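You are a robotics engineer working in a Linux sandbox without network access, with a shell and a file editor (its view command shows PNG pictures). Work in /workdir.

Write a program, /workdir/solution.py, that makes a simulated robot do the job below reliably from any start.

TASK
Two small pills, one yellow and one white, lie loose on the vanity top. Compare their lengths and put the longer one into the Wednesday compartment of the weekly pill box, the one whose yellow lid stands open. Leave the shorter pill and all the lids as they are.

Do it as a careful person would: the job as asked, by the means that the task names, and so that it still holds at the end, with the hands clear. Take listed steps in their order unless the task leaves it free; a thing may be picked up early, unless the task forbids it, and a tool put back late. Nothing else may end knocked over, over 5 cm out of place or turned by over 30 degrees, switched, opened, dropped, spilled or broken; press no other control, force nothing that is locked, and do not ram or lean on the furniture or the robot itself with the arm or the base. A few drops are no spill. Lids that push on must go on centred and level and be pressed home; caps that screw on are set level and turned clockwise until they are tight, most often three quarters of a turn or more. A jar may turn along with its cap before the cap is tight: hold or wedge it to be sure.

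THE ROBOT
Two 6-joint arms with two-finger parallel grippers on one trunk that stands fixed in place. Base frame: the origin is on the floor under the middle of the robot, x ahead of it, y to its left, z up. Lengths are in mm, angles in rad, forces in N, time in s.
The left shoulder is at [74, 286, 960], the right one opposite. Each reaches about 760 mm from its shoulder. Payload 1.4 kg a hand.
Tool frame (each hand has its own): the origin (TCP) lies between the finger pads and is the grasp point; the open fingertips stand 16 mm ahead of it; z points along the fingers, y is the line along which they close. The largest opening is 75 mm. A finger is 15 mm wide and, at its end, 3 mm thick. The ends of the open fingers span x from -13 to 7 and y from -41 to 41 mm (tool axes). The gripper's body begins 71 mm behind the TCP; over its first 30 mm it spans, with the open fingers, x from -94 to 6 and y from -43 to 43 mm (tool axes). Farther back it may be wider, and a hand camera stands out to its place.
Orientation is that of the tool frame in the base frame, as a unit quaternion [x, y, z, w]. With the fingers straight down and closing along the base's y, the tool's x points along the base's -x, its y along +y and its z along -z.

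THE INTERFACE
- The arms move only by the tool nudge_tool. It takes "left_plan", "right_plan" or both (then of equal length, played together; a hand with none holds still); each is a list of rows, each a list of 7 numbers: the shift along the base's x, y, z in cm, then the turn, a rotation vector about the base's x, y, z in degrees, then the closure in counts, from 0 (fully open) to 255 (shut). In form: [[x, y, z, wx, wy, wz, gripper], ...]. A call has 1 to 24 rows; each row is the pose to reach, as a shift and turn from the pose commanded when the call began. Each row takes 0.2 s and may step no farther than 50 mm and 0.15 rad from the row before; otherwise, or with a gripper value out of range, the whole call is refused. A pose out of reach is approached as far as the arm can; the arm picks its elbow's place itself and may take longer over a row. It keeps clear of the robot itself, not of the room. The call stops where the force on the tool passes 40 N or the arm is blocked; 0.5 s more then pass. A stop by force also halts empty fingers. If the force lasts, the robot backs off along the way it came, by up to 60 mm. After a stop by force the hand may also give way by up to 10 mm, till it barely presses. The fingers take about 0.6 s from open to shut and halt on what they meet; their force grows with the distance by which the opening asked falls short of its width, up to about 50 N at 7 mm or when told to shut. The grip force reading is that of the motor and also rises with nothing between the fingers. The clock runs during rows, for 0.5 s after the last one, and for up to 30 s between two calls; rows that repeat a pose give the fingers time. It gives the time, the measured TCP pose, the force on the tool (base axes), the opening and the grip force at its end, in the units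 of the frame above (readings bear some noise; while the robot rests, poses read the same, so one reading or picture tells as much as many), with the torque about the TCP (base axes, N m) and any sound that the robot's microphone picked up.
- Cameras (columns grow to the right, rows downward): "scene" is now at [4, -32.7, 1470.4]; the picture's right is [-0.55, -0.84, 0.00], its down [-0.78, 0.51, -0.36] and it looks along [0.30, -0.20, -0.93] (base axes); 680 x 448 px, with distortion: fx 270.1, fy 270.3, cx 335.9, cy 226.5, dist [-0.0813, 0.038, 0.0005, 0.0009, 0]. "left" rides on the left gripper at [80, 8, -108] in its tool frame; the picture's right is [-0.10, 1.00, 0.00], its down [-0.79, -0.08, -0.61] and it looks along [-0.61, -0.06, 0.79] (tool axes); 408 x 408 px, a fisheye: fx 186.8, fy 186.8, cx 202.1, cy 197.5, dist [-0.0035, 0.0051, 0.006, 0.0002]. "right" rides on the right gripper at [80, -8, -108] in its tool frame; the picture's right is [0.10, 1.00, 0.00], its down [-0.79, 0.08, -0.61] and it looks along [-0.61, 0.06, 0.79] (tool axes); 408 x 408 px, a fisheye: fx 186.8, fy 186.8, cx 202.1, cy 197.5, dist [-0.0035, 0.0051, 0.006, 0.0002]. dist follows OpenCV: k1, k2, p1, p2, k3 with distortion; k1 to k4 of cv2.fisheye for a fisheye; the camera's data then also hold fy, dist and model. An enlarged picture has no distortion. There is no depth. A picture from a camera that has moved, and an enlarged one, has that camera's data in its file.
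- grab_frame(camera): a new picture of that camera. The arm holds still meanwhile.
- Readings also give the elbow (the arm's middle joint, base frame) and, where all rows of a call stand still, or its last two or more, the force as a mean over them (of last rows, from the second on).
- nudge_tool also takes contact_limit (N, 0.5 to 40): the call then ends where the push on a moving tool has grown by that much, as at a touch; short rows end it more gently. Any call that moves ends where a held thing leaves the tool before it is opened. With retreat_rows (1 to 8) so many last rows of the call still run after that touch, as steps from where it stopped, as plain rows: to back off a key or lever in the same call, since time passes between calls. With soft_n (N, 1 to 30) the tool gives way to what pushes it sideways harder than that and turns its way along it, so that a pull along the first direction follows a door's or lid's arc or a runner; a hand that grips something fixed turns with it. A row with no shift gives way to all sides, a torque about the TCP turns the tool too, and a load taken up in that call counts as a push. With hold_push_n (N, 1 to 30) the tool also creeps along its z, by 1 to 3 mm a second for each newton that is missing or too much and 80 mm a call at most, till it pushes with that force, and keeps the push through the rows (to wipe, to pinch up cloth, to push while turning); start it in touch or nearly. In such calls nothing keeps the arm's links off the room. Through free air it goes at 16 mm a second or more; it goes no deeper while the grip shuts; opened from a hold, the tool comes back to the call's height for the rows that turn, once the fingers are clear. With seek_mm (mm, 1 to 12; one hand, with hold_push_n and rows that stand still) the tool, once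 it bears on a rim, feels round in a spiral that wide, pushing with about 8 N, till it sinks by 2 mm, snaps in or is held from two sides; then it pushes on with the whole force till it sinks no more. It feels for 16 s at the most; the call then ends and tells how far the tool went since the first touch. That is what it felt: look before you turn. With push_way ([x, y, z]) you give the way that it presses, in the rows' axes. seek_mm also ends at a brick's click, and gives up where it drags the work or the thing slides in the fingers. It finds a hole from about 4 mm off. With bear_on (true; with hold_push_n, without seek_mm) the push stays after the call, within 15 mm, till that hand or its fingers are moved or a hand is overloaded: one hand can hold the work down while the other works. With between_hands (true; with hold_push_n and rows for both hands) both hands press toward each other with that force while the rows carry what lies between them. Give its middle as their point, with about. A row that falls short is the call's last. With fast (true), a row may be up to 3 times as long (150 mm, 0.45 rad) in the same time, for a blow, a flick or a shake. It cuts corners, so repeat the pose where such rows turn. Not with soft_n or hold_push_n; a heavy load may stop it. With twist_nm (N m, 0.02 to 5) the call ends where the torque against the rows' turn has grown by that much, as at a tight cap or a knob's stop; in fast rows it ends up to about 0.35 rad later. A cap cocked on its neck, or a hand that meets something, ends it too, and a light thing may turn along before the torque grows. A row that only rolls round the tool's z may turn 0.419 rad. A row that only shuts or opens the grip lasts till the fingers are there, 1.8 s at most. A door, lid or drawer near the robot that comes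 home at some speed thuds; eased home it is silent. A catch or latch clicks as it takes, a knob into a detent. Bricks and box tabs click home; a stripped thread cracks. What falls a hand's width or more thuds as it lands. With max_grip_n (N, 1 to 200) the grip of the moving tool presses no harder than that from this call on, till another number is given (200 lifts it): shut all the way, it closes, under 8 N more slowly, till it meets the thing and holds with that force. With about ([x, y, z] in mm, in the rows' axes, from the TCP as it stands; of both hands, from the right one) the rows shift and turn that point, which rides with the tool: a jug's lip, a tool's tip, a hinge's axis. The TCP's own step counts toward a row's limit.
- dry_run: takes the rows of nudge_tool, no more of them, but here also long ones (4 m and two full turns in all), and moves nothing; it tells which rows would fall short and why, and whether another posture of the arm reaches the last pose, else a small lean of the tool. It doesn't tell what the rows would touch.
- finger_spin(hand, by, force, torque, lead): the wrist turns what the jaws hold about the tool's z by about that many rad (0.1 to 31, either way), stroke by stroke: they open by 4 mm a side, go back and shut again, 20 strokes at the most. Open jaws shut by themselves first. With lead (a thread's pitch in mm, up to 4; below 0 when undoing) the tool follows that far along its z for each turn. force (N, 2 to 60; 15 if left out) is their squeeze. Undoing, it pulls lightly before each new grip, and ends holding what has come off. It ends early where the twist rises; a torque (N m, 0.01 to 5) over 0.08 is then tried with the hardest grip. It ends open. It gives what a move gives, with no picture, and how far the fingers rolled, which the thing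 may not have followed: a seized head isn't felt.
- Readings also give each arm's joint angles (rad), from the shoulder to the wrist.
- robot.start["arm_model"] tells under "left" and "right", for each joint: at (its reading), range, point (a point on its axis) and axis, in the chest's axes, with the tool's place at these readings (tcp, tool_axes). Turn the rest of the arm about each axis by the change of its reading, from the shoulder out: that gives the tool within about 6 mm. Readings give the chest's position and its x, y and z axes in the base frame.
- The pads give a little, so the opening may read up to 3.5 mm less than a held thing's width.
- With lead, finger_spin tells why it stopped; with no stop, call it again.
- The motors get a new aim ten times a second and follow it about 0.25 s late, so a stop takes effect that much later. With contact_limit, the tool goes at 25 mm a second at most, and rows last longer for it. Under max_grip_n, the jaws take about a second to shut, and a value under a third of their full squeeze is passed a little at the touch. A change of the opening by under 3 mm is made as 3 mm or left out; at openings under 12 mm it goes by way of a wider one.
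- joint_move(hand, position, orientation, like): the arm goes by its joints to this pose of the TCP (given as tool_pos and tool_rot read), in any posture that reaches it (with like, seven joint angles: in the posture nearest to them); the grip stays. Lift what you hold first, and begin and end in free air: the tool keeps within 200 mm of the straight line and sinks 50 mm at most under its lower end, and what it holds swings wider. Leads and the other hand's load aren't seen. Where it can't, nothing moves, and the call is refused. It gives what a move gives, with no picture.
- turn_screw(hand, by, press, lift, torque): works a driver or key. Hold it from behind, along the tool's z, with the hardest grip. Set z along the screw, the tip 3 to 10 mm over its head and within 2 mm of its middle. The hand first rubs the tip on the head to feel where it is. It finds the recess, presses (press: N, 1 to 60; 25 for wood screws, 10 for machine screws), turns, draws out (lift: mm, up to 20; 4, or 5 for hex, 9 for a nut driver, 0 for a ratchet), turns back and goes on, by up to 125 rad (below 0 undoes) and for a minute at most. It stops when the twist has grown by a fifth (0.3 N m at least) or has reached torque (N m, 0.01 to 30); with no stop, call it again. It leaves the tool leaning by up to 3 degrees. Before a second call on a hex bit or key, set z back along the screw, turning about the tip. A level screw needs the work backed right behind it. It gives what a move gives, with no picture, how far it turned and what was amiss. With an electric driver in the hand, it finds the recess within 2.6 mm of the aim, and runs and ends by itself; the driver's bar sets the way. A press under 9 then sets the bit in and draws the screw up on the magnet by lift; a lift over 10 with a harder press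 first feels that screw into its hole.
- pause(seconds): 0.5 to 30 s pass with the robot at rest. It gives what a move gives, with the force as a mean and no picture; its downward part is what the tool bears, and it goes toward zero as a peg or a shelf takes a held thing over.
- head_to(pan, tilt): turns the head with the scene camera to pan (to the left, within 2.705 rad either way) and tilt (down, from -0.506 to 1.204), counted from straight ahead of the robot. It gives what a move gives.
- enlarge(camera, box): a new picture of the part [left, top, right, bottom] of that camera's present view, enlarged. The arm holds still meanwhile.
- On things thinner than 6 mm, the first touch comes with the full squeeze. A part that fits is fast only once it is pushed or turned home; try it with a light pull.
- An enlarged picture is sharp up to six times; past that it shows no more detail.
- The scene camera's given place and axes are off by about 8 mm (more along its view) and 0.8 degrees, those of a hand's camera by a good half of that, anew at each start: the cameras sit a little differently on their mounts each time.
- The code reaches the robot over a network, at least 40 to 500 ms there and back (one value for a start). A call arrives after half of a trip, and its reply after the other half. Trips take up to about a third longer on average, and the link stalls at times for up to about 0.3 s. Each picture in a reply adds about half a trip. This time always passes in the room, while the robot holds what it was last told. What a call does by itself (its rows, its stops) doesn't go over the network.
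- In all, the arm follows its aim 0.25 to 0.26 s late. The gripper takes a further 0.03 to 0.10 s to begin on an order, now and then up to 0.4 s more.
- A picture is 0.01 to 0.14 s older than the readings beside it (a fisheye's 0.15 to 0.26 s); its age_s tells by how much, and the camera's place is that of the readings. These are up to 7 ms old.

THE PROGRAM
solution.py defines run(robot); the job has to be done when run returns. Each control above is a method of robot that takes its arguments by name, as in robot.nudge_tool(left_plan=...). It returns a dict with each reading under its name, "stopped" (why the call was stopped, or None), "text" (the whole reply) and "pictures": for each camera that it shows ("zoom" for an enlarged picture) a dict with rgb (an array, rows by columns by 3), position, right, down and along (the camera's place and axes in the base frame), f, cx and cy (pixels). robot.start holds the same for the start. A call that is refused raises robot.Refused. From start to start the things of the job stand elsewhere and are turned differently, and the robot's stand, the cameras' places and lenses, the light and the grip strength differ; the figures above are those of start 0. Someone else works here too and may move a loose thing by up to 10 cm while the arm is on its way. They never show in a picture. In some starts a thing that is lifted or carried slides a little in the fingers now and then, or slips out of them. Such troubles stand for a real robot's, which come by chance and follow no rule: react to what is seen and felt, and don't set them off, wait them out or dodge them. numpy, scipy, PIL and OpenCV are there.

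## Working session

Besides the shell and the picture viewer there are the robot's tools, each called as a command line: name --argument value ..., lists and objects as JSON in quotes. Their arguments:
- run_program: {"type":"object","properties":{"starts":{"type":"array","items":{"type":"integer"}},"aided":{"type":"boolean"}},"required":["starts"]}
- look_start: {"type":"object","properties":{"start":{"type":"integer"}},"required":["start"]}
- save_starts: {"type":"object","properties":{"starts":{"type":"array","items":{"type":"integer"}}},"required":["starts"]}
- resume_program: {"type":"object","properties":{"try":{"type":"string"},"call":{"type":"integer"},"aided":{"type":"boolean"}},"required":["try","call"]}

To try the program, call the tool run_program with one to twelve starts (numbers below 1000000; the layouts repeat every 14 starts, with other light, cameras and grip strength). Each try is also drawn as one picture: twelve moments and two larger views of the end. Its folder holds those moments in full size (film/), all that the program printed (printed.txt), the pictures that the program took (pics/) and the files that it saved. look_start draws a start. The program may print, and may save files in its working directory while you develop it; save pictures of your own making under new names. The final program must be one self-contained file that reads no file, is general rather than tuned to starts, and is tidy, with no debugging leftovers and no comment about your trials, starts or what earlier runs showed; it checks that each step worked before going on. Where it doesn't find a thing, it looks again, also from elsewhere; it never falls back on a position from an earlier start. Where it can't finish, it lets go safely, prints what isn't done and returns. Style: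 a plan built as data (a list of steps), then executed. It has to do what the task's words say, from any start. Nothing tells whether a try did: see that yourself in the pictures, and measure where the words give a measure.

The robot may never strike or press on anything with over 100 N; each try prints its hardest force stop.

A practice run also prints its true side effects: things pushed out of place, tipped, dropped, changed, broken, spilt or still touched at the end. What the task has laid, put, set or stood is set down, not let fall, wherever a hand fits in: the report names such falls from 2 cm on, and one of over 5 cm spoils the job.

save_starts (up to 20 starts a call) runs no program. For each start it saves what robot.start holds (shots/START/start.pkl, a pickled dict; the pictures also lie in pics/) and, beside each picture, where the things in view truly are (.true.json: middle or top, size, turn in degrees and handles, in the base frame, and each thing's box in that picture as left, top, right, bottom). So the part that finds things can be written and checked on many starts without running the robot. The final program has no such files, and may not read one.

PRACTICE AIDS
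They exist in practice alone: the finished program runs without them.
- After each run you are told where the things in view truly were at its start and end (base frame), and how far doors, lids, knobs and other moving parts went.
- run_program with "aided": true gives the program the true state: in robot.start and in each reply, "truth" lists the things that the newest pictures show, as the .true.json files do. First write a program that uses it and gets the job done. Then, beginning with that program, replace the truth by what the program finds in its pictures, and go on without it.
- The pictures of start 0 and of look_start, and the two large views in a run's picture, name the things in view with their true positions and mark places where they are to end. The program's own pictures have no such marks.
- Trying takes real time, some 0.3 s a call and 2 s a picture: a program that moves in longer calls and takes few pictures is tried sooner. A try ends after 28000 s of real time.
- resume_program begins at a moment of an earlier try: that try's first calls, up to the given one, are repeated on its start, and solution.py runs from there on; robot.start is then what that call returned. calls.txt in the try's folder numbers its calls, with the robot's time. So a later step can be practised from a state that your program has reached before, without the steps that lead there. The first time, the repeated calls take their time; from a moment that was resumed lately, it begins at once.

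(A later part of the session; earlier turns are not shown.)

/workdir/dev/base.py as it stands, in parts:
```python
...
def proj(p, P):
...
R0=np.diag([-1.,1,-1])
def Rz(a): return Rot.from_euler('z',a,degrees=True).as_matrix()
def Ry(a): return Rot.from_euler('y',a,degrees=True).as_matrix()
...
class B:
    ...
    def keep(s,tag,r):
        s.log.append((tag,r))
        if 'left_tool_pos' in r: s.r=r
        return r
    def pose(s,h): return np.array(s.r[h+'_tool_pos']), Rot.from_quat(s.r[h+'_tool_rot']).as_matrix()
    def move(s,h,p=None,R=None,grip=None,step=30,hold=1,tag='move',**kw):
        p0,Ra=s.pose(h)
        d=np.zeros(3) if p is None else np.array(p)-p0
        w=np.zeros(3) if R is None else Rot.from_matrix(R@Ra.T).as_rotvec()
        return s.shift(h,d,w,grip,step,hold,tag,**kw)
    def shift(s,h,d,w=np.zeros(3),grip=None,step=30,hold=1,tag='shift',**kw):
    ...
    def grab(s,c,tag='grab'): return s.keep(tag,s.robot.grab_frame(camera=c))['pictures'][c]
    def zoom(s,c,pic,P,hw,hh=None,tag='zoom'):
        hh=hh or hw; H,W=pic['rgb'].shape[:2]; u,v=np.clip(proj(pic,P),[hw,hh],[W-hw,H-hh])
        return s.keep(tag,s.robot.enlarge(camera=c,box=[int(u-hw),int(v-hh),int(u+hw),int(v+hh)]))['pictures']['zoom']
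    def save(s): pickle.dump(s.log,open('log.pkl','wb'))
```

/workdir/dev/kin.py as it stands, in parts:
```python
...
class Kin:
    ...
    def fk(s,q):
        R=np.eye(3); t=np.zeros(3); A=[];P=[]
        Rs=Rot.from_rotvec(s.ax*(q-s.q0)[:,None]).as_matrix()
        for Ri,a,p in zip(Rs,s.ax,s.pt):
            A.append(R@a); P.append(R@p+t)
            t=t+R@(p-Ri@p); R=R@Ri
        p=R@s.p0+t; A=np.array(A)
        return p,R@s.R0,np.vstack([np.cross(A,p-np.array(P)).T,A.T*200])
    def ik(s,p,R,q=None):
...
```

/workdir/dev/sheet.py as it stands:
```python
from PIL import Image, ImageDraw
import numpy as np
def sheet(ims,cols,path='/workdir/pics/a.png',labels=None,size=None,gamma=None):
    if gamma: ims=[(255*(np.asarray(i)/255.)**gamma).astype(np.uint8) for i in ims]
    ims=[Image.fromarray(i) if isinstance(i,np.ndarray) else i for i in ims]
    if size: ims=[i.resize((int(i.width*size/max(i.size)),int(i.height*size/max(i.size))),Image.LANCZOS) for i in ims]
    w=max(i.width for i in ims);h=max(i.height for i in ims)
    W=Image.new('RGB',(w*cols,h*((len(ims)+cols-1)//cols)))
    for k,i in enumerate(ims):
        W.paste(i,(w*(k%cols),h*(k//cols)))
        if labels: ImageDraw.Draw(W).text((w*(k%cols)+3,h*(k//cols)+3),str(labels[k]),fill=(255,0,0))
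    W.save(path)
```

View /workdir/pics/a.png

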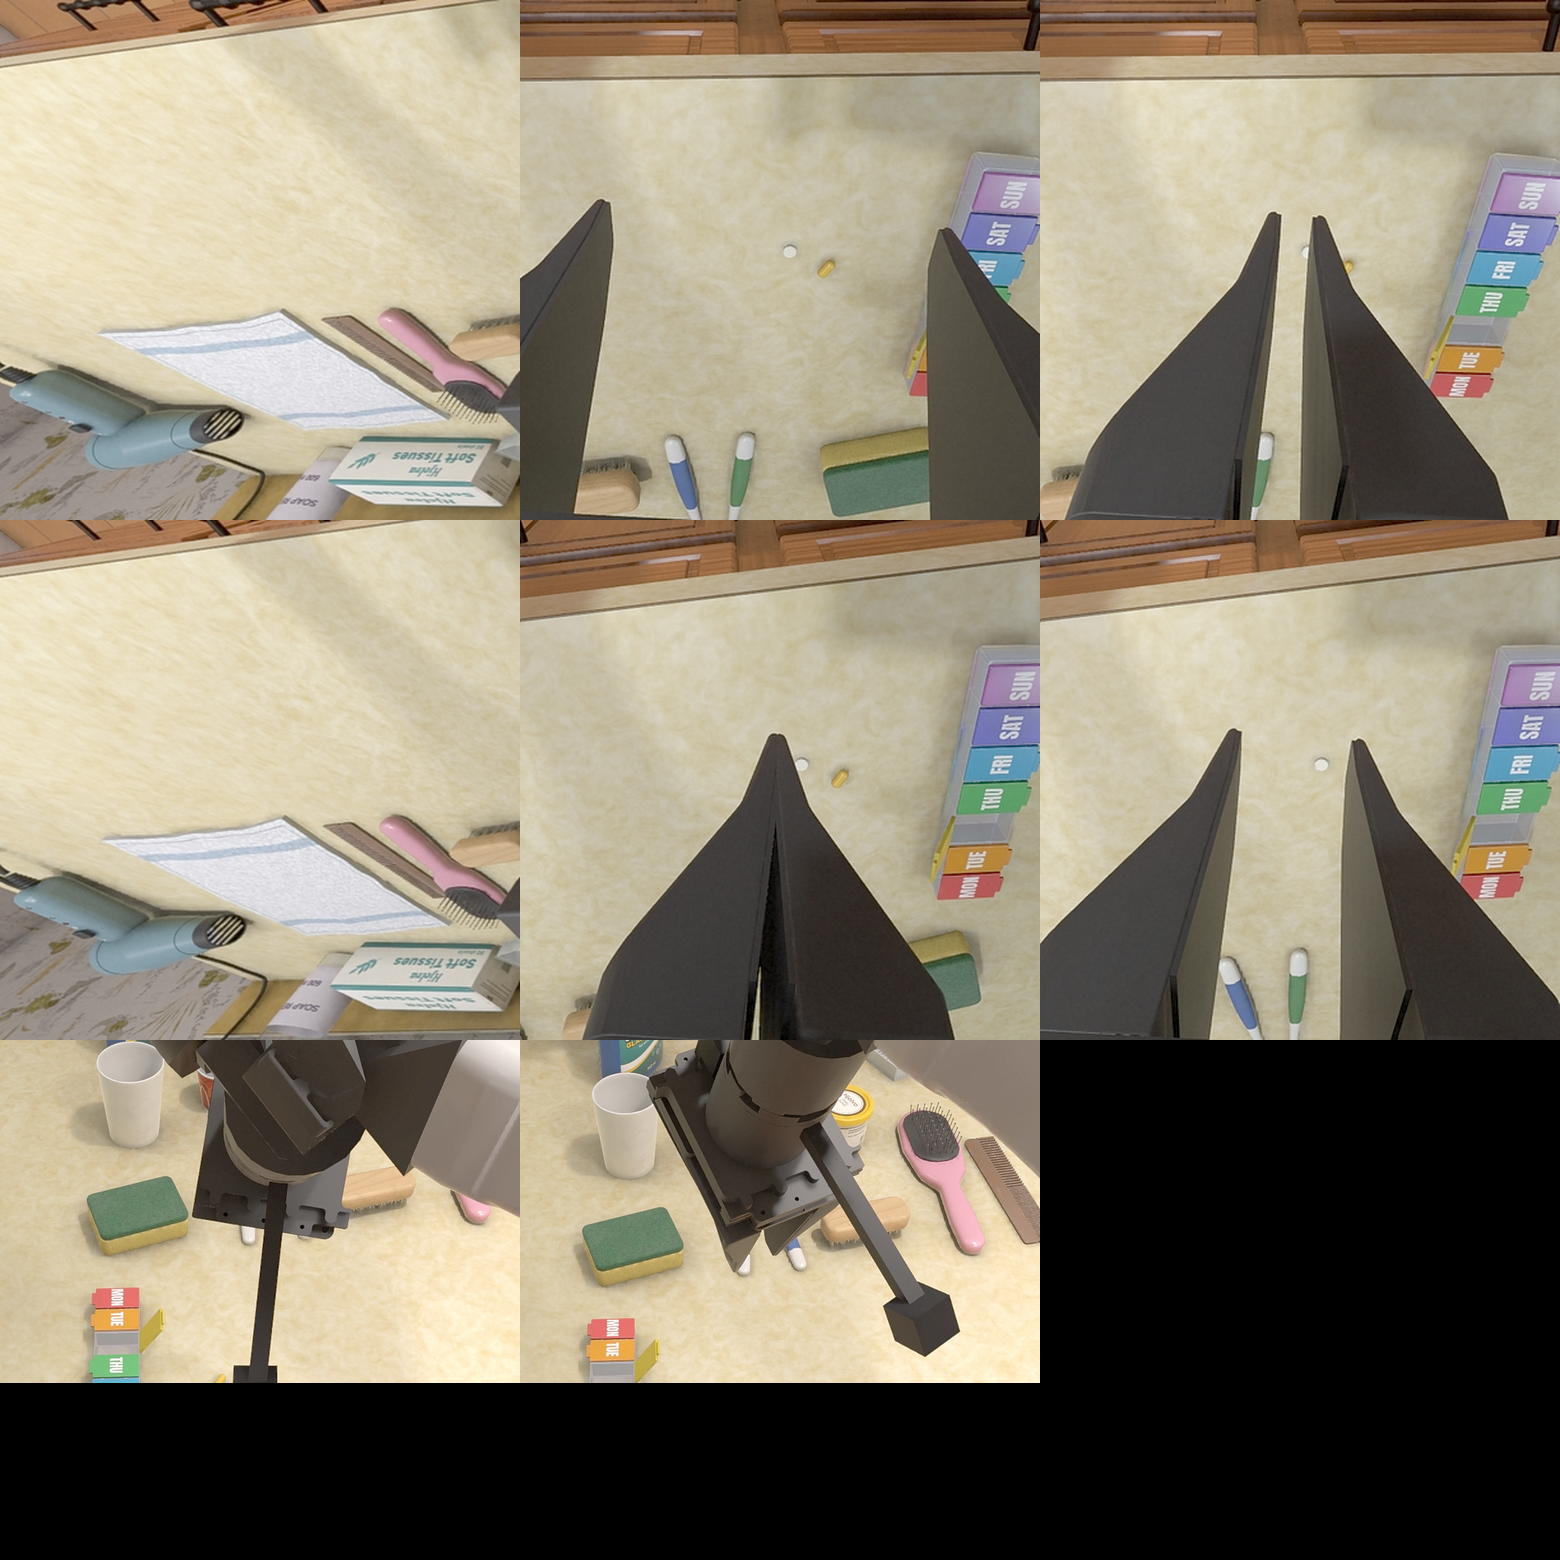

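```bash
cd /workdir; python3 - <<'EOF'
import sys; sys.path.insert(0,'dev')
from kin import *
import pickle
d=pickle.load(open('shots/9/start.pkl','rb'))
k=Kin(d['arm_model']['right'],np.array(d['chest position']))
for p in ([380,0,1150],[350,50,1150],[400,50,1120]):
  p=np.array(p,float)
  c=np.array([30,0,1485])-p; c/=np.linalg.norm(c)
  for zz in ([0,1,0],[0.0,1,-0.3]):
    z=np.array(zz,float); z-=c*(c@z); z/=np.linalg.norm(z)
    for name,R in [('+y',np.c_[np.cross(c,z),c,z]),('-y',np.c_[np.cross(-c,z),-c,z]),('+x',np.c_[c,np.cross(z,c),z]),('-x',np.c_[-c,np.cross(z,-c),z])]:
        q=k.ik(p,R); print(p,zz,name,None if q is None else q.round(2))
EOF
```

```text
[ 380.    0. 1150.] [0, 1, 0] +y [ 0.36  0.12  1.85 -0.4   0.36  0.76]
[ 380.    0. 1150.] [0, 1, 0] -y None
[ 380.    0. 1150.] [0, 1, 0] +x None
[ 380.    0. 1150.] [0, 1, 0] -x [ 0.43 -0.09  2.07 -0.41  0.43 -0.81]
[ 380.    0. 1150.] [0.0, 1, -0.3] +y [0.37 0.27 1.4  0.5  0.27 0.19]
[ 380.    0. 1150.] [0.0, 1, -0.3] -y None
[ 380.    0. 1150.] [0.0, 1, -0.3] +x [0.35 0.27 1.64 0.32 0.25 1.7 ]
[ 380.    0. 1150.] [0.0, 1, -0.3] -x [ 0.41  0.02  1.71  0.37  0.31 -1.31]
[ 350.   50. 1150.] [0, 1, 0] +y [ 0.5   0.17  1.9  -0.69  0.44  0.97]
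[ 350.   50. 1150.] [0, 1, 0] -y None
[ 350.   50. 1150.] [0, 1, 0] +x None
[ 350.   50. 1150.] [0, 1, 0] -x [ 0.58 -0.04  2.12 -0.67  0.52 -0.63]
[ 350.   50. 1150.] [0.0, 1, -0.3] +y [ 0.5   0.25  1.59 -0.02  0.29  0.57]
[ 350.   50. 1150.] [0.0, 1, -0.3] -y None
[ 350.   50. 1150.] [0.0, 1, -0.3] +x None
[ 350.   50. 1150.] [0.0, 1, -0.3] -x [ 0.55  0.02  1.85 -0.09  0.33 -0.96]
[ 400.   50. 1120.] [0, 1, 0] +y [ 0.45  0.36  1.78 -0.74  0.39  0.94]
[ 400.   50. 1120.] [0, 1, 0] -y None
[ 400.   50. 1120.] [0, 1, 0] +x None
[ 400.   50. 1120.] [0, 1, 0] -x [ 0.51  0.15  2.04 -0.77  0.45 -0.65]
[ 400.   50. 1120.] [0.0, 1, -0.3] +y [0.45 0.43 1.42 0.08 0.25 0.43]
[ 400.   50. 1120.] [0.0, 1, -0.3] -y None
[ 400.   50. 1120.] [0.0, 1, -0.3] +x [ 0.44  0.46  1.61 -0.13  0.24  1.98]
[ 400.   50. 1120.] [0.0, 1, -0.3] -x [ 0.49  0.19  1.74 -0.05  0.28 -1.1 ]
```

```bash
cd /workdir; cat dev/base.py > solution.py; cat >> solution.py <<'EOF'
def run(robot):
    b=B(robot)
    b.move('left',[230,400,1000])
    b.keep('head',robot.head_to(pan=0,tilt=0.8))
    p=np.array([380,0,1150.]); c=np.array([30,0,1485])-p; c/=np.linalg.norm(c); z=np.array([0,1,0.])
    b.move('right',grip=230,hold=4)
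    for R in (np.c_[np.cross(c,z),c,z], np.c_[-c,np.cross(z,-c),z]):
        b.keep('jm',robot.joint_move(hand='right',position=list(p),orientation=list(Rot.from_matrix(R).as_quat())))
        p1,R1=b.pose('right');pic=b.grab('scene'); b.zoom('scene',pic,p1-40*R1[:,2],84,55); b.zoom('scene',pic,p1-20*R1[:,2],40,26)
    b.save()
EOF
```

```text
(no output)
```

run_program --starts '[9]' --aided true

```text
start 9: the program ran to its end; ended at 10 s after 11 calls; force stops 0; side effects: none; picture: runs/008_start9/film.png
truly, at the start (base frame, mm): Wednesday well top [499.0, 6.0, 802.0], turned 176.0 degrees; Sunday lid middle [395.0, 13.0, 824.0], turned to -0.0 degrees (shut 0.0, open 125.0); Saturday lid middle [421.0, 12.0, 824.0], turned to -0.0 degrees (shut 0.0, open 125.0); Friday lid middle [447.0, 10.0, 824.0], turned to -0.0 degrees (shut 0.0, open 125.0); Thursday lid middle [473.0, 8.0, 824.0], turned to -0.0 degrees (shut 0.0, open 125.0); Wednesday lid middle [496.0, -27.0, 842.0], turned to 120.0 degrees (shut 0.0, open 125.0); pill box middle [473.0, 7.0, 811.0], turned 176.0 degrees; Tuesday lid middle [525.0, 5.0, 824.0], turned to -0.0 degrees (shut 0.0, open 125.0); Monday lid middle [550.0, 3.0, 824.0], turned to -0.0 degrees (shut 0.0, open 125.0); sponge middle [666.0, -24.0, 816.0]; nail brush middle [674.0, -274.0, 817.0], turned -80.0 degrees
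truly, at the end (base frame, mm): Wednesday well top [499.0, 6.0, 802.0], turned 176.0 degrees; Sunday lid middle [395.0, 13.0, 824.0], turned to -0.0 degrees (shut 0.0, open 125.0); Saturday lid middle [421.0, 12.0, 824.0], turned to -0.0 degrees (shut 0.0, open 125.0); Wednesday lid middle [496.0, -27.0, 842.0], turned to 120.0 degrees (shut 0.0, open 125.0); Friday lid middle [447.0, 10.0, 824.0], turned to -0.0 degrees (shut 0.0, open 125.0); Thursday lid middle [473.0, 8.0, 824.0], turned to -0.0 degrees (shut 0.0, open 125.0); pill box middle [473.0, 7.0, 811.0], turned 176.0 degrees; Tuesday lid middle [525.0, 5.0, 824.0], turned to -0.0 degrees (shut 0.0, open 125.0); Monday lid middle [550.0, 3.0, 824.0], turned to -0.0 degrees (shut 0.0, open 125.0)
truly, parts that move: Sunday lid turns from 0 (shut) to 125 (open) degrees: -0 at the start, -0 to -0 on the way, -0 at the end; Saturday lid turns from 0 (shut) to 125 (open) degrees: -0 at the start, -0 to -0 on the way, -0 at the end; Friday lid turns from 0 (shut) to 125 (open) degrees: -0 at the start, -0 to -0 on the way, -0 at the end; Thursday lid turns from 0 (shut) to 125 (open) degrees: -0 at the start, -0 to -0 on the way, -0 at the end; Wednesday lid turns from 0 (shut) to 125 (open) degrees: 120 at the start, 120 to 120 on the way, 120 at the end; Tuesday lid turns from 0 (shut) to 125 (open) degrees: -0 at the start, -0 to -0 on the way, -0 at the end; Monday lid turns from 0 (shut) to 125 (open) degrees: -0 at the start, -0 to -0 on the way, -0 at the end
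move left 3.0 d [-31.2 326.2 -13.8] -> [225.9, 399.9, 999.3] F [-2.2, -2.1, -1.6] gap 75.0 0.1 None
move right 6.3 d [0. 0. 0.] -> [290.1, -163.3, 1012.6] F [-0.1, 0.4, 1.0] gap 7.1 0.1 None
```

```bash
cd /workdir; python3 - <<'EOF'
import sys; sys.path.insert(0,'dev')
from sheet import *
from base import *
import glob
log=pickle.load(open(sorted(glob.glob('runs/*/log.pkl'))[-1],'rb'))
ims=[]
for t,r in log:
    if 'right_tool_pos' in r: p=np.array(r['right_tool_pos']);R=Rot.from_quat(r['right_tool_rot']).as_matrix()
    if t=='zoom':
        z=r['pictures']['zoom']; print(z['f'])
        ax=0 if len(ims)<2 else 1
        im=(255*(z['rgb']/255.)**0.5).astype(np.uint8).copy()
        for a in range(-100,101,10):
            for zz in range(-120,21,10):
                u,v=proj(z,p+R[:,ax]*a+R[:,2]*zz); cv2.circle(im,(int(u),int(v)),2 if a==0 and zz==0 else 1,(255,0,0) if a==0 or zz==0 else (0,255,0),-1)
        ims.append(im)
sheet(ims,2)
EOF
```

```text
1142.6
2418.7
1142.0
2418.7
```

View /workdir/pics/a.png

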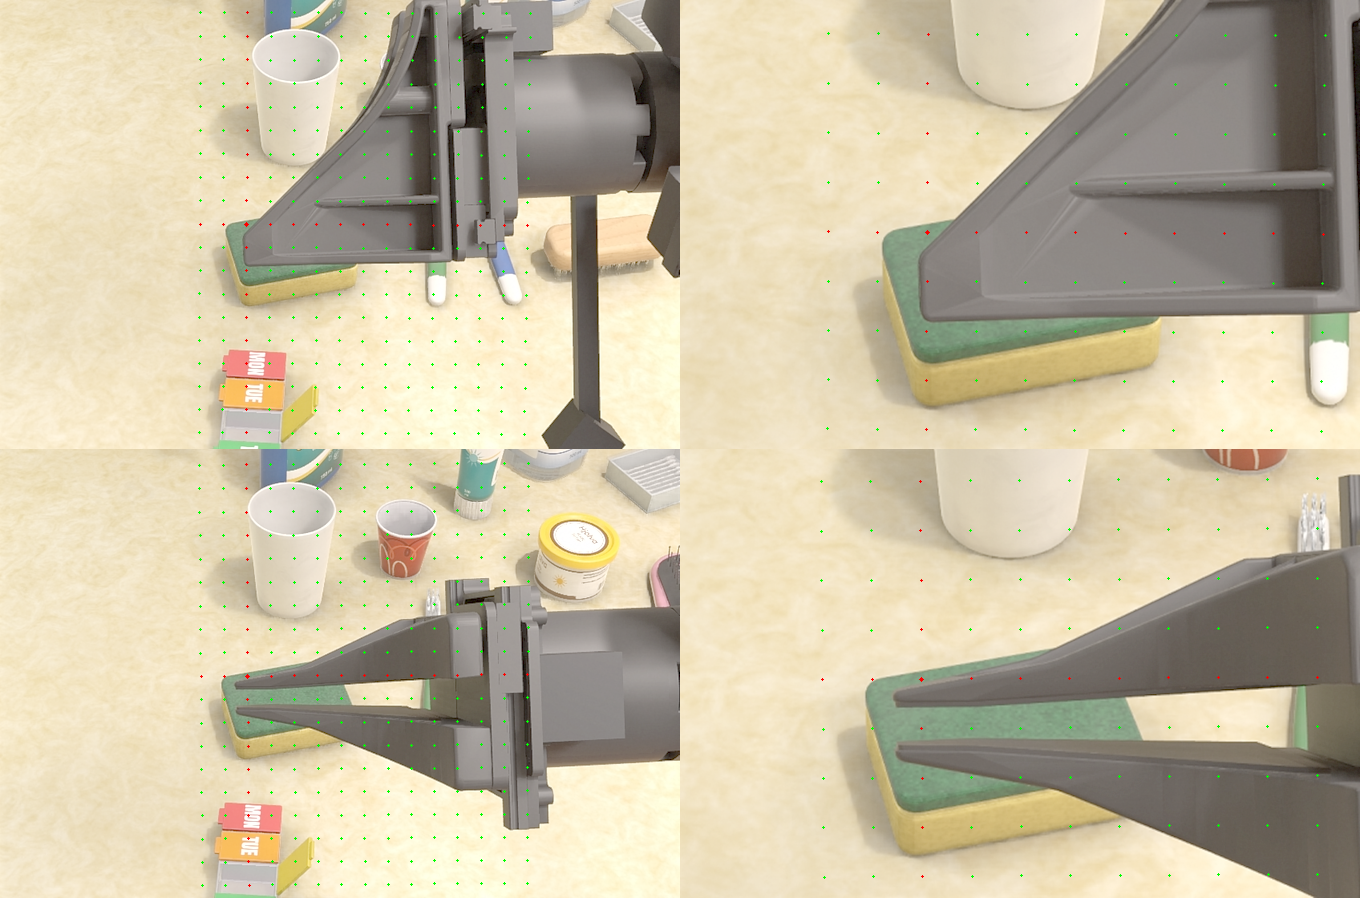

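```bash
cd /workdir; cat dev/base.py > solution.py; cat >> solution.py <<'EOF'
def run(robot):
    b=B(robot)
    b.move('left',[230,400,1000]); b.move('right',[230,-420,1000])
    b.keep('head',robot.head_to(pan=-0.05,tilt=0.98))
    sc=b.grab('scene','scene')
    for x in (370,600):
        for y in (150,-170):
            b.zoom('scene',sc,[x,y,800],68,45,tag='tile')
    T={}
    for t,r in b.log:
        for o in r.get('truth',[]): T[o['name']]=o
    c=np.array(T['fish oil capsule']['centre'])
    h='right'
    R=Rz(25)@Ry(-10)@R0
    tgt=c+[40,-30,0]
    b.move(h,tgt+[0,0,120],R)
    pic=b.grab(h,'hand')
    u,v=202,190
    def shot(hw=90,tag='view'): b.keep(tag,robot.enlarge(camera=h,box=[u-hw,v-hw,u+hw,v+hw]))
    shot(70,'cal'); shot()
    b.move(h,grip=128,hold=3); shot(70,'cal')
    b.move(h,grip=205,hold=3); shot(70,'cal'); shot(34,'cal')
    b.move(h,tgt+[0,0,70],R); shot()
    b.move(h,tgt+[0,0,45],R); shot()
    b.keep('pause',robot.pause(seconds=2)); print(b.r[h+'_tool_pos'],b.r[h+'_wrist_force']); shot()
    for d in ([1,0,0],[1,0,0],[1,0,0],[1,0,0],[2,0,0],[-1,0,0],[-2,0,0],[-2,0,0],[-2,0,0],[0,1,0],[0,2,0],[0,2,0],[0,-2,0],[0,-2,0],[0,-2,0]):
        b.shift(h,d); shot()
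    for i in range(14):
        b.shift(h,[0,0,-3]); shot()
    for i in range(6):
        b.shift(h,[0,0,3]); shot()
    b.shift(h,[0,0,30]); shot()
    b.shift(h,[0,0,-60],step=3,contact_limit=4); shot()
    b.shift(h,[0,0,0]); shot()
    b.shift(h,[0,0,30]); shot()
    b.save()
EOF
```

```text
(no output)
```

run_program --starts '[2]' --aided true

```text
start 2: the program ran to its end; ended at 67 s after 101 calls; force stops 0; side effects: none; picture: runs/009_start2/film.png
truly, at the start (base frame, mm): Wednesday well top [441.0, -31.0, 802.0], turned 0.0 degrees; Monday lid middle [389.0, -32.0, 824.0], turned to -0.0 degrees (shut 0.0, open 125.0); Wednesday lid middle [441.0, 2.0, 842.0], turned to 120.0 degrees (shut 0.0, open 125.0); Tuesday lid middle [415.0, -32.0, 824.0], turned to -0.0 degrees (shut 0.0, open 125.0); Thursday lid middle [467.0, -31.0, 824.0], turned to -0.0 degrees (shut 0.0, open 125.0); pill box middle [467.0, -30.0, 811.0], turned 0.0 degrees; Friday lid middle [493.0, -31.0, 824.0], turned to -0.0 degrees (shut 0.0, open 125.0); Saturday lid middle [519.0, -31.0, 824.0], turned to -0.0 degrees (shut 0.0, open 125.0); Sunday lid middle [545.0, -31.0, 824.0], turned to -0.0 degrees (shut 0.0, open 125.0); nail brush middle [617.0, -303.0, 817.0], turned -86.0 degrees; toothbrush middle [673.0, -222.0, 808.0], turned 1.0 degrees; toothbrush middle [676.0, -182.0, 808.0], turned -12.0 degrees; dental drawer middle [509.0, -385.0, 650.0], slid to 0.0 (shut 0.0, open 380.0); sponge middle [636.0, -53.0, 816.0]; comb middle [653.0, -491.0, 802.0], turned -1.0 degrees
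truly, at the end (base frame, mm): fish oil capsule middle [403.0, -159.0, 803.0], turned -49.0 degrees; Wednesday well top [441.0, -31.0, 802.0], turned 0.0 degrees; vitamin tablet middle [410.0, -116.0, 802.0], turned -94.0 degrees; Tuesday lid middle [415.0, -32.0, 824.0], turned to -0.0 degrees (shut 0.0, open 125.0); Thursday lid middle [467.0, -31.0, 824.0], turned to -0.0 degrees (shut 0.0, open 125.0); pill box middle [467.0, -30.0, 811.0], turned 0.0 degrees; Monday lid middle [389.0, -32.0, 824.0], turned to -0.0 degrees (shut 0.0, open 125.0); Friday lid middle [493.0, -31.0, 824.0], turned to -0.0 degrees (shut 0.0, open 125.0); Saturday lid middle [519.0, -31.0, 824.0], turned to -0.0 degrees (shut 0.0, open 125.0); Wednesday lid middle [441.0, 2.0, 842.0], turned to 120.0 degrees (shut 0.0, open 125.0); Sunday lid middle [545.0, -31.0, 824.0], turned to -0.0 degrees (shut 0.0, open 125.0); nail brush middle [617.0, -303.0, 817.0], turned -86.0 degrees; toothbrush middle [673.0, -222.0, 808.0], turned 1.0 degrees; toothbrush middle [676.0, -182.0, 808.0], turned -12.0 degrees; sponge middle [636.0, -53.0, 816.0]; dental drawer middle [509.0, -385.0, 650.0], slid to 0.0 (shut 0.0, open 380.0)
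truly, parts that move: Monday lid turns from 0 (shut) to 125 (open) degrees: -0 at the start, -0 to -0 on the way, -0 at the end; Wednesday lid turns from 0 (shut) to 125 (open) degrees: 120 at the start, 120 to 120 on the way, 120 at the end; Tuesday lid turns from 0 (shut) to 125 (open) degrees: -0 at the start, -0 to -0 on the way, -0 at the end; Thursday lid turns from 0 (shut) to 125 (open) degrees: -0 at the start, -0 to -0 on the way, -0 at the end; Friday lid turns from 0 (shut) to 125 (open) degrees: -0 at the start, -0 to -0 on the way, -0 at the end; Saturday lid turns from 0 (shut) to 125 (open) degrees: -0 at the start, -0 to -0 on the way, -0 at the end; Sunday lid turns from 0 (shut) to 125 (open) degrees: -0 at the start, -0 to -0 on the way, -0 at the end; dental drawer slides from 0 (shut) to 380 (open) mm: 0 at the start, 0 to 0 on the way, 0 at the end
 38.8 d [ 0.  0. -3.] -> [437.7, -188.1, 833.4] F [-2.4, -1.0, 0.0] gap 14.9 0.1 None
shift right 39.9 d [ 0.  0. -3.] -> [439.0, -187.7, 833.2] F [1.4, 0.4, 0.2] gap 14.9 0.1 None
shift right 41.1 d [ 0.  0. -3.] -> [440.6, -187.4, 832.3] F [4.9, 1.8, 0.4] gap 14.9 0.0 None
shift right 42.2 d [ 0.  0. -3.] -> [439.4, -187.7, 829.6] F [-0.2, -0.6, 1.3] gap 14.9 0.0 None
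shift right 43.4 d [ 0.  0. -3.] -> [440.9, -187.3, 829.2] F [0.0, 1.0, 1.9] gap 14.9 0.1 None
shift right 44.5 d [ 0.  0. -3.] -> [441.1, -187.2, 825.8] F [-1.2, 0.2, 1.6] gap 14.9 0.0 None
shift right 45.6 d [ 0.  0. -3.] -> [440.8, -187.1, 823.6] F [0.0, 0.6, 1.5] gap 14.9 0.0 None
shift right 46.8 d [ 0.  0. -3.] -> [440.5, -187.4, 819.8] F [0.4, 0.0, 1.5] gap 14.9 0.1 None
shift right 47.9 d [ 0.  0. -3.] -> [441.8, -186.9, 817.7] F [-0.6, 0.7, 2.1] gap 14.9 0.1 None
shift right 49.1 d [ 0.  0. -3.] -> [441.8, -187.1, 817.5] F [-0.4, 0.8, 2.8] gap 14.9 0.1 None
shift right 50.2 d [ 0.  0. -3.] -> [441.9, -187.1, 817.3] F [1.5, 1.1, 5.3] gap 14.9 0.2 None
shift right 51.4 d [ 0.  0. -3.] -> [441.9, -187.1, 817.0] F [1.2, 0.7, 5.9] gap 14.9 0.0 None
shift right 52.5 d [ 0.  0. -3.] -> [441.9, -187.1, 816.8] F [1.0, 0.0, 7.6] gap 14.9 0.1 None
shift right 53.7 d [0. 0. 3.] -> [441.9, -187.0, 817.0] F [3.4, 1.3, 7.0] gap 14.9 0.0 None
shift right 54.8 d [0. 0. 3.] -> [441.9, -187.1, 817.1] F [0.0, 1.5, 5.0] gap 14.9 0.0 None
shift right 56.0 d [0. 0. 3.] -> [441.9, -187.1, 817.4] F [2.4, 0.6, 4.4] gap 14.9 0.0 None
shift right 57.1 d [0. 0. 3.] -> [441.9, -187.2, 817.5] F [2.4, 1.3, 3.5] gap 14.9 0.2 None
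shift right 58.3 d [0. 0. 3.] -> [441.9, -187.2, 817.7] F [2.7, 1.8, 2.1] gap 14.9 0.0 None
shift right 59.4 d [0. 0. 3.] -> [441.8, -187.1, 817.9] F [-1.3, 0.8, 0.1] gap 14.9 0.2 None
shift right 60.6 d [ 0.  0. 30.] -> [434.8, -189.1, 840.3] F [-0.6, -0.1, -2.4] gap 14.9 0.0 None
shift right 64.1 d [  0.   0. -60.] -> [440.9, -186.7, 817.6] F [-2.3, -0.7, -1.0] gap 14.9 0.0 stopped in row 14 (right hand): the force on the tool changed by as much as was asked; the commanded pose now lies on the row's line, as far along as the tool got
    ["stopped in row 14 (right hand): the force on the tool changed by as much as was asked; the commanded pose now lies on the row's line, as far along as the tool got"]
shift right 65.2 d [0. 0. 0.] -> [439.6, -188.1, 818.1] F [0.0, 0.3, 0.5] gap 14.9 0.0 None
shift right 66.4 d [ 0.  0. 30.] -> [435.8, -189.3, 839.7] F [0.6, 1.0, -1.2] gap 14.9 0.0 None
```

```bash
cd /workdir; head -26 runs/009_start2/printed.txt | cut -c1-110; python3 - <<'EOF'
import sys; sys.path.insert(0,'dev')
from sheet import *
from base import *
log=pickle.load(open('runs/009_start2/log.pkl','rb'))
v=[r['pictures']['zoom']['rgb'] for t,r in log if t=='view']
c=[r['pictures']['zoom']['rgb'] for t,r in log if t=='cal']
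sheet([v[0],v[1],v[2],v[30],c[2],c[3]],3)
EOF
```

```text
move left 3.2 d [-37.1 348.2 -13.4] -> [226.4, 398.6, 999.1] F [-0.9, -0.4, -1.0] gap 74.9 0.0 None
move right 5.2 d [ -94.5 -152.2  -13.1] -> [229.0, -421.0, 999.3] F [2.6, -0.7, 1.0] gap 74.9 0.0 None
move right 10.2 d [213.9 231.9 -76.3] -> [443.0, -190.0, 926.6] F [-5.2, -1.7, -1.8] gap 74.9 0.1 None
move right 12.2 d [0. 0. 0.] -> [444.0, -189.0, 925.5] F [-2.2, -1.4, 0.0] gap 37.0 0.1 None
move right 14.0 d [0. 0. 0.] -> [444.0, -189.0, 925.5] F [-0.6, -1.0, 0.6] gap 14.9 0.1 None
move right 15.5 d [ -1.    0.  -52.5] -> [445.4, -188.5, 877.7] F [1.6, -0.4, 1.0] gap 14.9 0.1 None
move right 16.6 d [ -2.4  -0.5 -29.7] -> [442.3, -189.0, 847.3] F [1.6, -0.8, 1.5] gap 14.9 0.1 None
[442.3, -189.0, 847.3] [1.7, -0.9, 1.3]
shift right 20.5 d [1. 0. 0.] -> [442.2, -189.0, 847.0] F [-1.1, -1.1, 0.7] gap 14.9 0.1 None
shift right 21.6 d [1. 0. 0.] -> [441.6, -189.2, 846.1] F [-2.1, -1.8, 1.0] gap 14.9 0.1 None
shift right 22.8 d [1. 0. 0.] -> [442.5, -189.0, 844.7] F [-4.4, -1.3, 0.0] gap 14.9 0.1 None
shift right 23.9 d [1. 0. 0.] -> [442.5, -189.0, 844.7] F [-3.7, -1.7, 0.0] gap 14.9 0.0 None
shift right 25.1 d [2. 0. 0.] -> [446.1, -188.4, 844.1] F [-5.5, -1.3, -0.7] gap 14.9 0.1 None
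shift right 26.2 d [-1.  0.  0.] -> [446.0, -188.1, 844.1] F [-3.7, -0.2, 0.4] gap 14.9 0.1 None
shift right 27.4 d [-2.  0.  0.] -> [445.9, -187.9, 844.0] F [1.7, 0.0, -0.1] gap 14.9 0.0 None
shift right 28.5 d [-2.  0.  0.] -> [441.3, -189.0, 839.7] F [4.5, 0.3, -0.5] gap 14.9 0.0 None
shift right 29.6 d [-2.  0.  0.] -> [437.8, -190.2, 837.2] F [4.8, 1.3, -0.9] gap 14.9 0.0 None
shift right 30.8 d [0. 1. 0.] -> [437.5, -189.0, 837.0] F [3.0, 0.3, -1.2] gap 14.9 0.0 None
shift right 31.9 d [0. 2. 0.] -> [436.9, -187.4, 837.1] F [5.0, 0.9, -1.2] gap 14.9 0.1 None
shift right 33.1 d [0. 2. 0.] -> [436.1, -185.6, 837.1] F [-0.9, -0.5, -1.4] gap 14.9 0.1 None
shift right 34.2 d [ 0. -2.  0.] -> [436.3, -186.0, 837.2] F [1.6, 0.3, -1.3] gap 14.9 0.0 None
shift right 35.4 d [ 0. -2.  0.] -> [437.0, -187.0, 837.0] F [2.3, 0.1, 0.0] gap 14.9 0.1 None
shift right 36.5 d [ 0. -2.  0.] -> [437.0, -187.5, 837.1] F [4.6, 1.6, -1.6] gap 14.9 0.0 None
shift right 37.6 d [ 0.  0. -3.] -> [437.7, -188.0, 835.5] F [4.0, 1.5, -0.8] gap 14.9 0.0 None
shift right 38.8 d [ 0.  0. -3.] -> [437.7, -188.1, 833.4] F [-2.4, -1.0, 0.0] gap 14.9 0.1 None
shift right 39.9 d [ 0.  0. -3.] -> [439.0, -187.7, 833.2] F [1.4, 0.4, 0.2] gap 14.9 0.1 None
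```

View /workdir/pics/a.png

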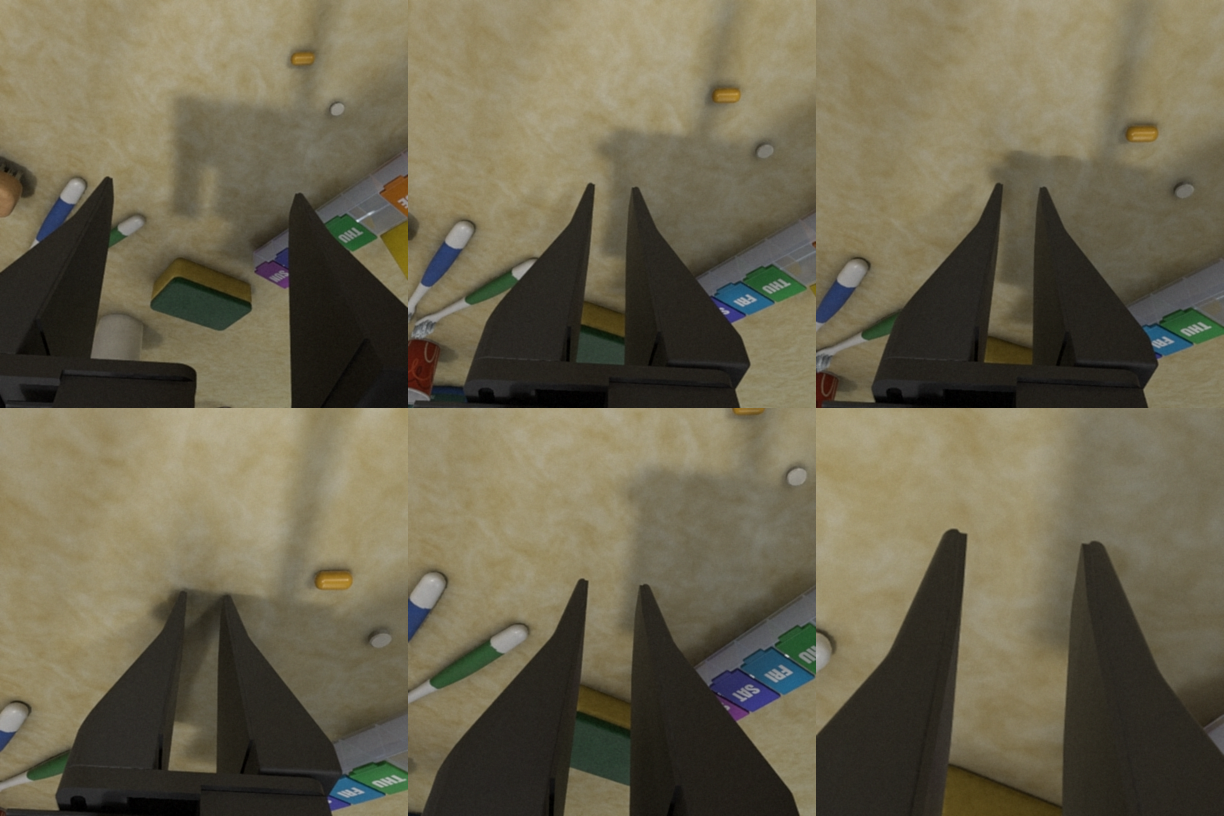

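```bash
cd /workdir; python3 - <<'EOF'
import sys; sys.path.insert(0,'dev')
from base import *
from kin import *
np.set_printoptions(linewidth=200,suppress=True)
log=pickle.load(open('runs/009_start2/log.pkl','rb'))
d=log[0][1]; k=Kin(d['arm_model']['right'],np.array(d['chest position']))
import re
ds=[np.array([float(x) for x in re.search(r'd \[(.*?)\]',l)[1].split()]) for l in open('runs/009_start2/printed.txt') if re.match('(move|shift) right',l)]
pc=np.array(d['right_tool_pos']); Rc=Rot.from_quat(d['right_tool_rot']).as_matrix()
mv=[(t,r) for t,r in log if t in('move','shift')][1:]
prev=log[1][1]
Rt=Rz(25)@Ry(-10)@R0
q=None
for i,((t,r),dd) in enumerate(zip(mv,ds)):
    pc=pc+dd
    if t=='move' and i in(1,4,5): Rc=Rt@Rot.from_quat(prev['right_tool_rot']).as_matrix().T@Rc
    prev=r
    qc=k.ik(pc,Rc,q); q=qc
    qm=np.array(r['right_joint angles'])[k.use]
    if i<42: print(i,dd,'lag',(pc-r['right_tool_pos']).round(1),'q',(qm*1000).round().astype(int),'qc-q',((qc-qm)*1000).round().astype(int))
print(k.fk(qm)[2][:3].round())
EOF
```

```text
0 [ -94.5 -152.2  -13.1] lag [0.9 1.1 0.7] q [-515  -96 1840 1401 1574 -501] qc-q [ -1  -6   1  -2 -10  -5]
1 [213.9 231.9 -76.3] lag [ 0.8  2.  -2.9] q [ 281  489 1408 1051 1536 -154] qc-q [ 7 13 -7  1  3  4]
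2 [0. 0. 0.] lag [-0.2  1.  -1.8] q [ 284  497 1400 1056 1538 -154] qc-q [ 4  5  1 -4  1  4]
3 [0. 0. 0.] lag [-0.2  1.  -1.8] q [ 284  497 1400 1056 1538 -154] qc-q [ 4  5  1 -4  1  4]
4 [ -1.    0.  -52.5] lag [-2.6  0.5 -6.5] q [ 286  545 1522  895 1539 -152] qc-q [  4   7  16 -14   6   7]
5 [ -2.4  -0.5 -29.7] lag [-1.9  0.5 -5.8] q [ 288  579 1592  801 1546 -143] qc-q [  5   9  13 -15   5   3]
6 [1. 0. 0.] lag [-0.8  0.5 -5.5] q [ 288  581 1592  801 1546 -143] qc-q [  4  10   7 -13   5   2]
7 [1. 0. 0.] lag [ 0.8  0.7 -4.6] q [ 288  585 1592  801 1546 -143] qc-q [  3   9   2 -11   5   2]
8 [1. 0. 0.] lag [ 0.9  0.5 -3.2] q [ 288  590 1588  801 1546 -143] qc-q [ 3  8  0 -8  5  1]
9 [1. 0. 0.] lag [ 1.9  0.5 -3.2] q [ 288  590 1588  801 1546 -143] qc-q [ 2 11 -6 -6  5  0]
10 [2. 0. 0.] lag [ 0.3 -0.1 -2.6] q [ 286  600 1573  801 1546 -145] qc-q [ 3  8 -2 -2  5  1]
11 [-1.  0.  0.] lag [-0.6 -0.4 -2.6] q [ 288  600 1573  801 1546 -143] qc-q [ 1  5  4 -4  5  0]
12 [-2.  0.  0.] lag [-2.5 -0.6 -2.5] q [ 288  600 1574  801 1546 -143] qc-q [ 3 -2 14 -8  5  1]
13 [-2.  0.  0.] lag [0.1 0.5 1.8] q [ 288  599 1593  794 1546 -143] qc-q [ 4 -8  6 -6  5  2]
14 [-2.  0.  0.] lag [1.6 1.7 4.3] q [ 288  599 1607  791 1546 -143] qc-q [  5 -15   3  -7   5   4]
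15 [0. 1. 0.] lag [1.9 1.5 4.5] q [ 291  599 1607  791 1546 -143] qc-q [  5 -14   2  -7   6   6]
16 [0. 2. 0.] lag [2.5 1.9 4.4] q [ 295  599 1607  791 1546 -140] qc-q [  5 -12  -2  -5   7   8]
17 [0. 2. 0.] lag [3.3 2.1 4.4] q [ 300  599 1607  791 1546 -136] qc-q [  5 -10  -5  -4   7   8]
18 [ 0. -2.  0.] lag [3.1 0.5 4.3] q [ 298  599 1607  791 1546 -136] qc-q [  2 -12  -2  -5   7   4]
19 [ 0. -2.  0.] lag [ 2.4 -0.5  4.5] q [ 297  599 1607  791 1546 -136] qc-q [ -1 -14   2  -7   6  -1]
20 [ 0. -2.  0.] lag [ 2.4 -2.   4.4] q [ 295  599 1607  791 1546 -138] qc-q [ -4 -16   5  -8   5  -4]
21 [ 0.  0. -3.] lag [ 1.7 -1.5  3. ] q [ 293  599 1613  778 1546 -138] qc-q [ -2 -12   5  -5   5  -4]
22 [ 0.  0. -3.] lag [ 1.7 -1.4  2.1] q [ 293  599 1621  768 1546 -138] qc-q [-2 -7  2 -5  5 -4]
23 [ 0.  0. -3.] lag [ 0.4 -1.8 -0.7] q [ 293  599 1621  763 1546 -138] qc-q [ -2  -2   8 -10   5  -4]
24 [ 0.  0. -3.] lag [-1.2 -2.1 -2.8] q [ 293  599 1625  750 1546 -138] qc-q [-2  2  9 -7  5 -4]
25 [ 0.  0. -3.] lag [ 0.  -1.8 -3.1] q [ 293  600 1635  740 1546 -140] qc-q [-2  6  4 -7  5 -2]
26 [ 0.  0. -3.] lag [-1.5 -2.2 -5.7] q [ 293  600 1637  731 1546 -138] qc-q [-2 11  7 -8  5 -4]
27 [ 0.  0. -3.] lag [-1.7 -2.3 -5.3] q [ 293  606 1642  719 1546 -138] qc-q [-2 10  7 -6  5 -4]
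28 [ 0.  0. -3.] lag [-1.4 -2.4 -6.1] q [ 293  607 1649  710 1546 -138] qc-q [-2 14  5 -6  5 -4]
29 [ 0.  0. -3.] lag [-1.1 -2.1 -5.3] q [ 293  616 1653  702 1546 -138] qc-q [-2 10  5 -8  5 -4]
30 [ 0.  0. -3.] lag [-2.4 -2.6 -6.2] q [ 293  621 1655  691 1546 -138] qc-q [-2 11  8 -7  5 -4]
31 [ 0.  0. -3.] lag [-2.4 -2.4 -9. ] q [ 293  621 1655  691 1546 -138] qc-q [ -2  16  12 -17   5  -4]
32 [ 0.  0. -3.] lag [ -2.5  -2.4 -11.8] q [ 293  621 1655  691 1546 -138] qc-q [ -2  21  16 -26   5  -4]
33 [ 0.  0. -3.] lag [ -2.5  -2.4 -14.5] q [ 293  623 1655  689 1546 -138] qc-q [ -2  25  20 -34   5  -4]
34 [ 0.  0. -3.] lag [ -2.5  -2.4 -17.3] q [ 293  623 1655  689 1546 -138] qc-q [ -2  31  24 -43   5  -4]
35 [0. 0. 3.] lag [ -2.5  -2.5 -14.5] q [ 293  621 1655  689 1546 -138] qc-q [ -2  27  20 -34   5  -4]
36 [0. 0. 3.] lag [ -2.5  -2.4 -11.6] q [ 293  621 1655  689 1546 -138] qc-q [ -2  21  16 -24   5  -4]
37 [0. 0. 3.] lag [-2.5 -2.4 -8.9] q [ 293  621 1655  691 1546 -138] qc-q [ -2  16  12 -17   5  -4]
38 [0. 0. 3.] lag [-2.5 -2.3 -6. ] q [ 293  621 1655  691 1546 -138] qc-q [-2 11  8 -7  5 -4]
39 [0. 0. 3.] lag [-2.5 -2.3 -3.2] q [ 293  620 1655  691 1546 -138] qc-q [-2  6  3  3  5 -4]
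40 [0. 0. 3.] lag [-2.4 -2.4 -0.4] q [ 293  620 1655  693 1546 -138] qc-q [-2  1 -1 11  5 -4]
41 [ 0.  0. 30.] lag [ 4.6 -0.4  7.2] q [ 293  586 1613  799 1546 -140] qc-q [ -2 -11 -13   5   5  -2]
[[-111. -115. -325. -234.   48.  -19.]
 [ 376.  -35.  -98.  -71. -159.   40.]
 [   0. -372. -226.    8.    3.   -0.]]
```

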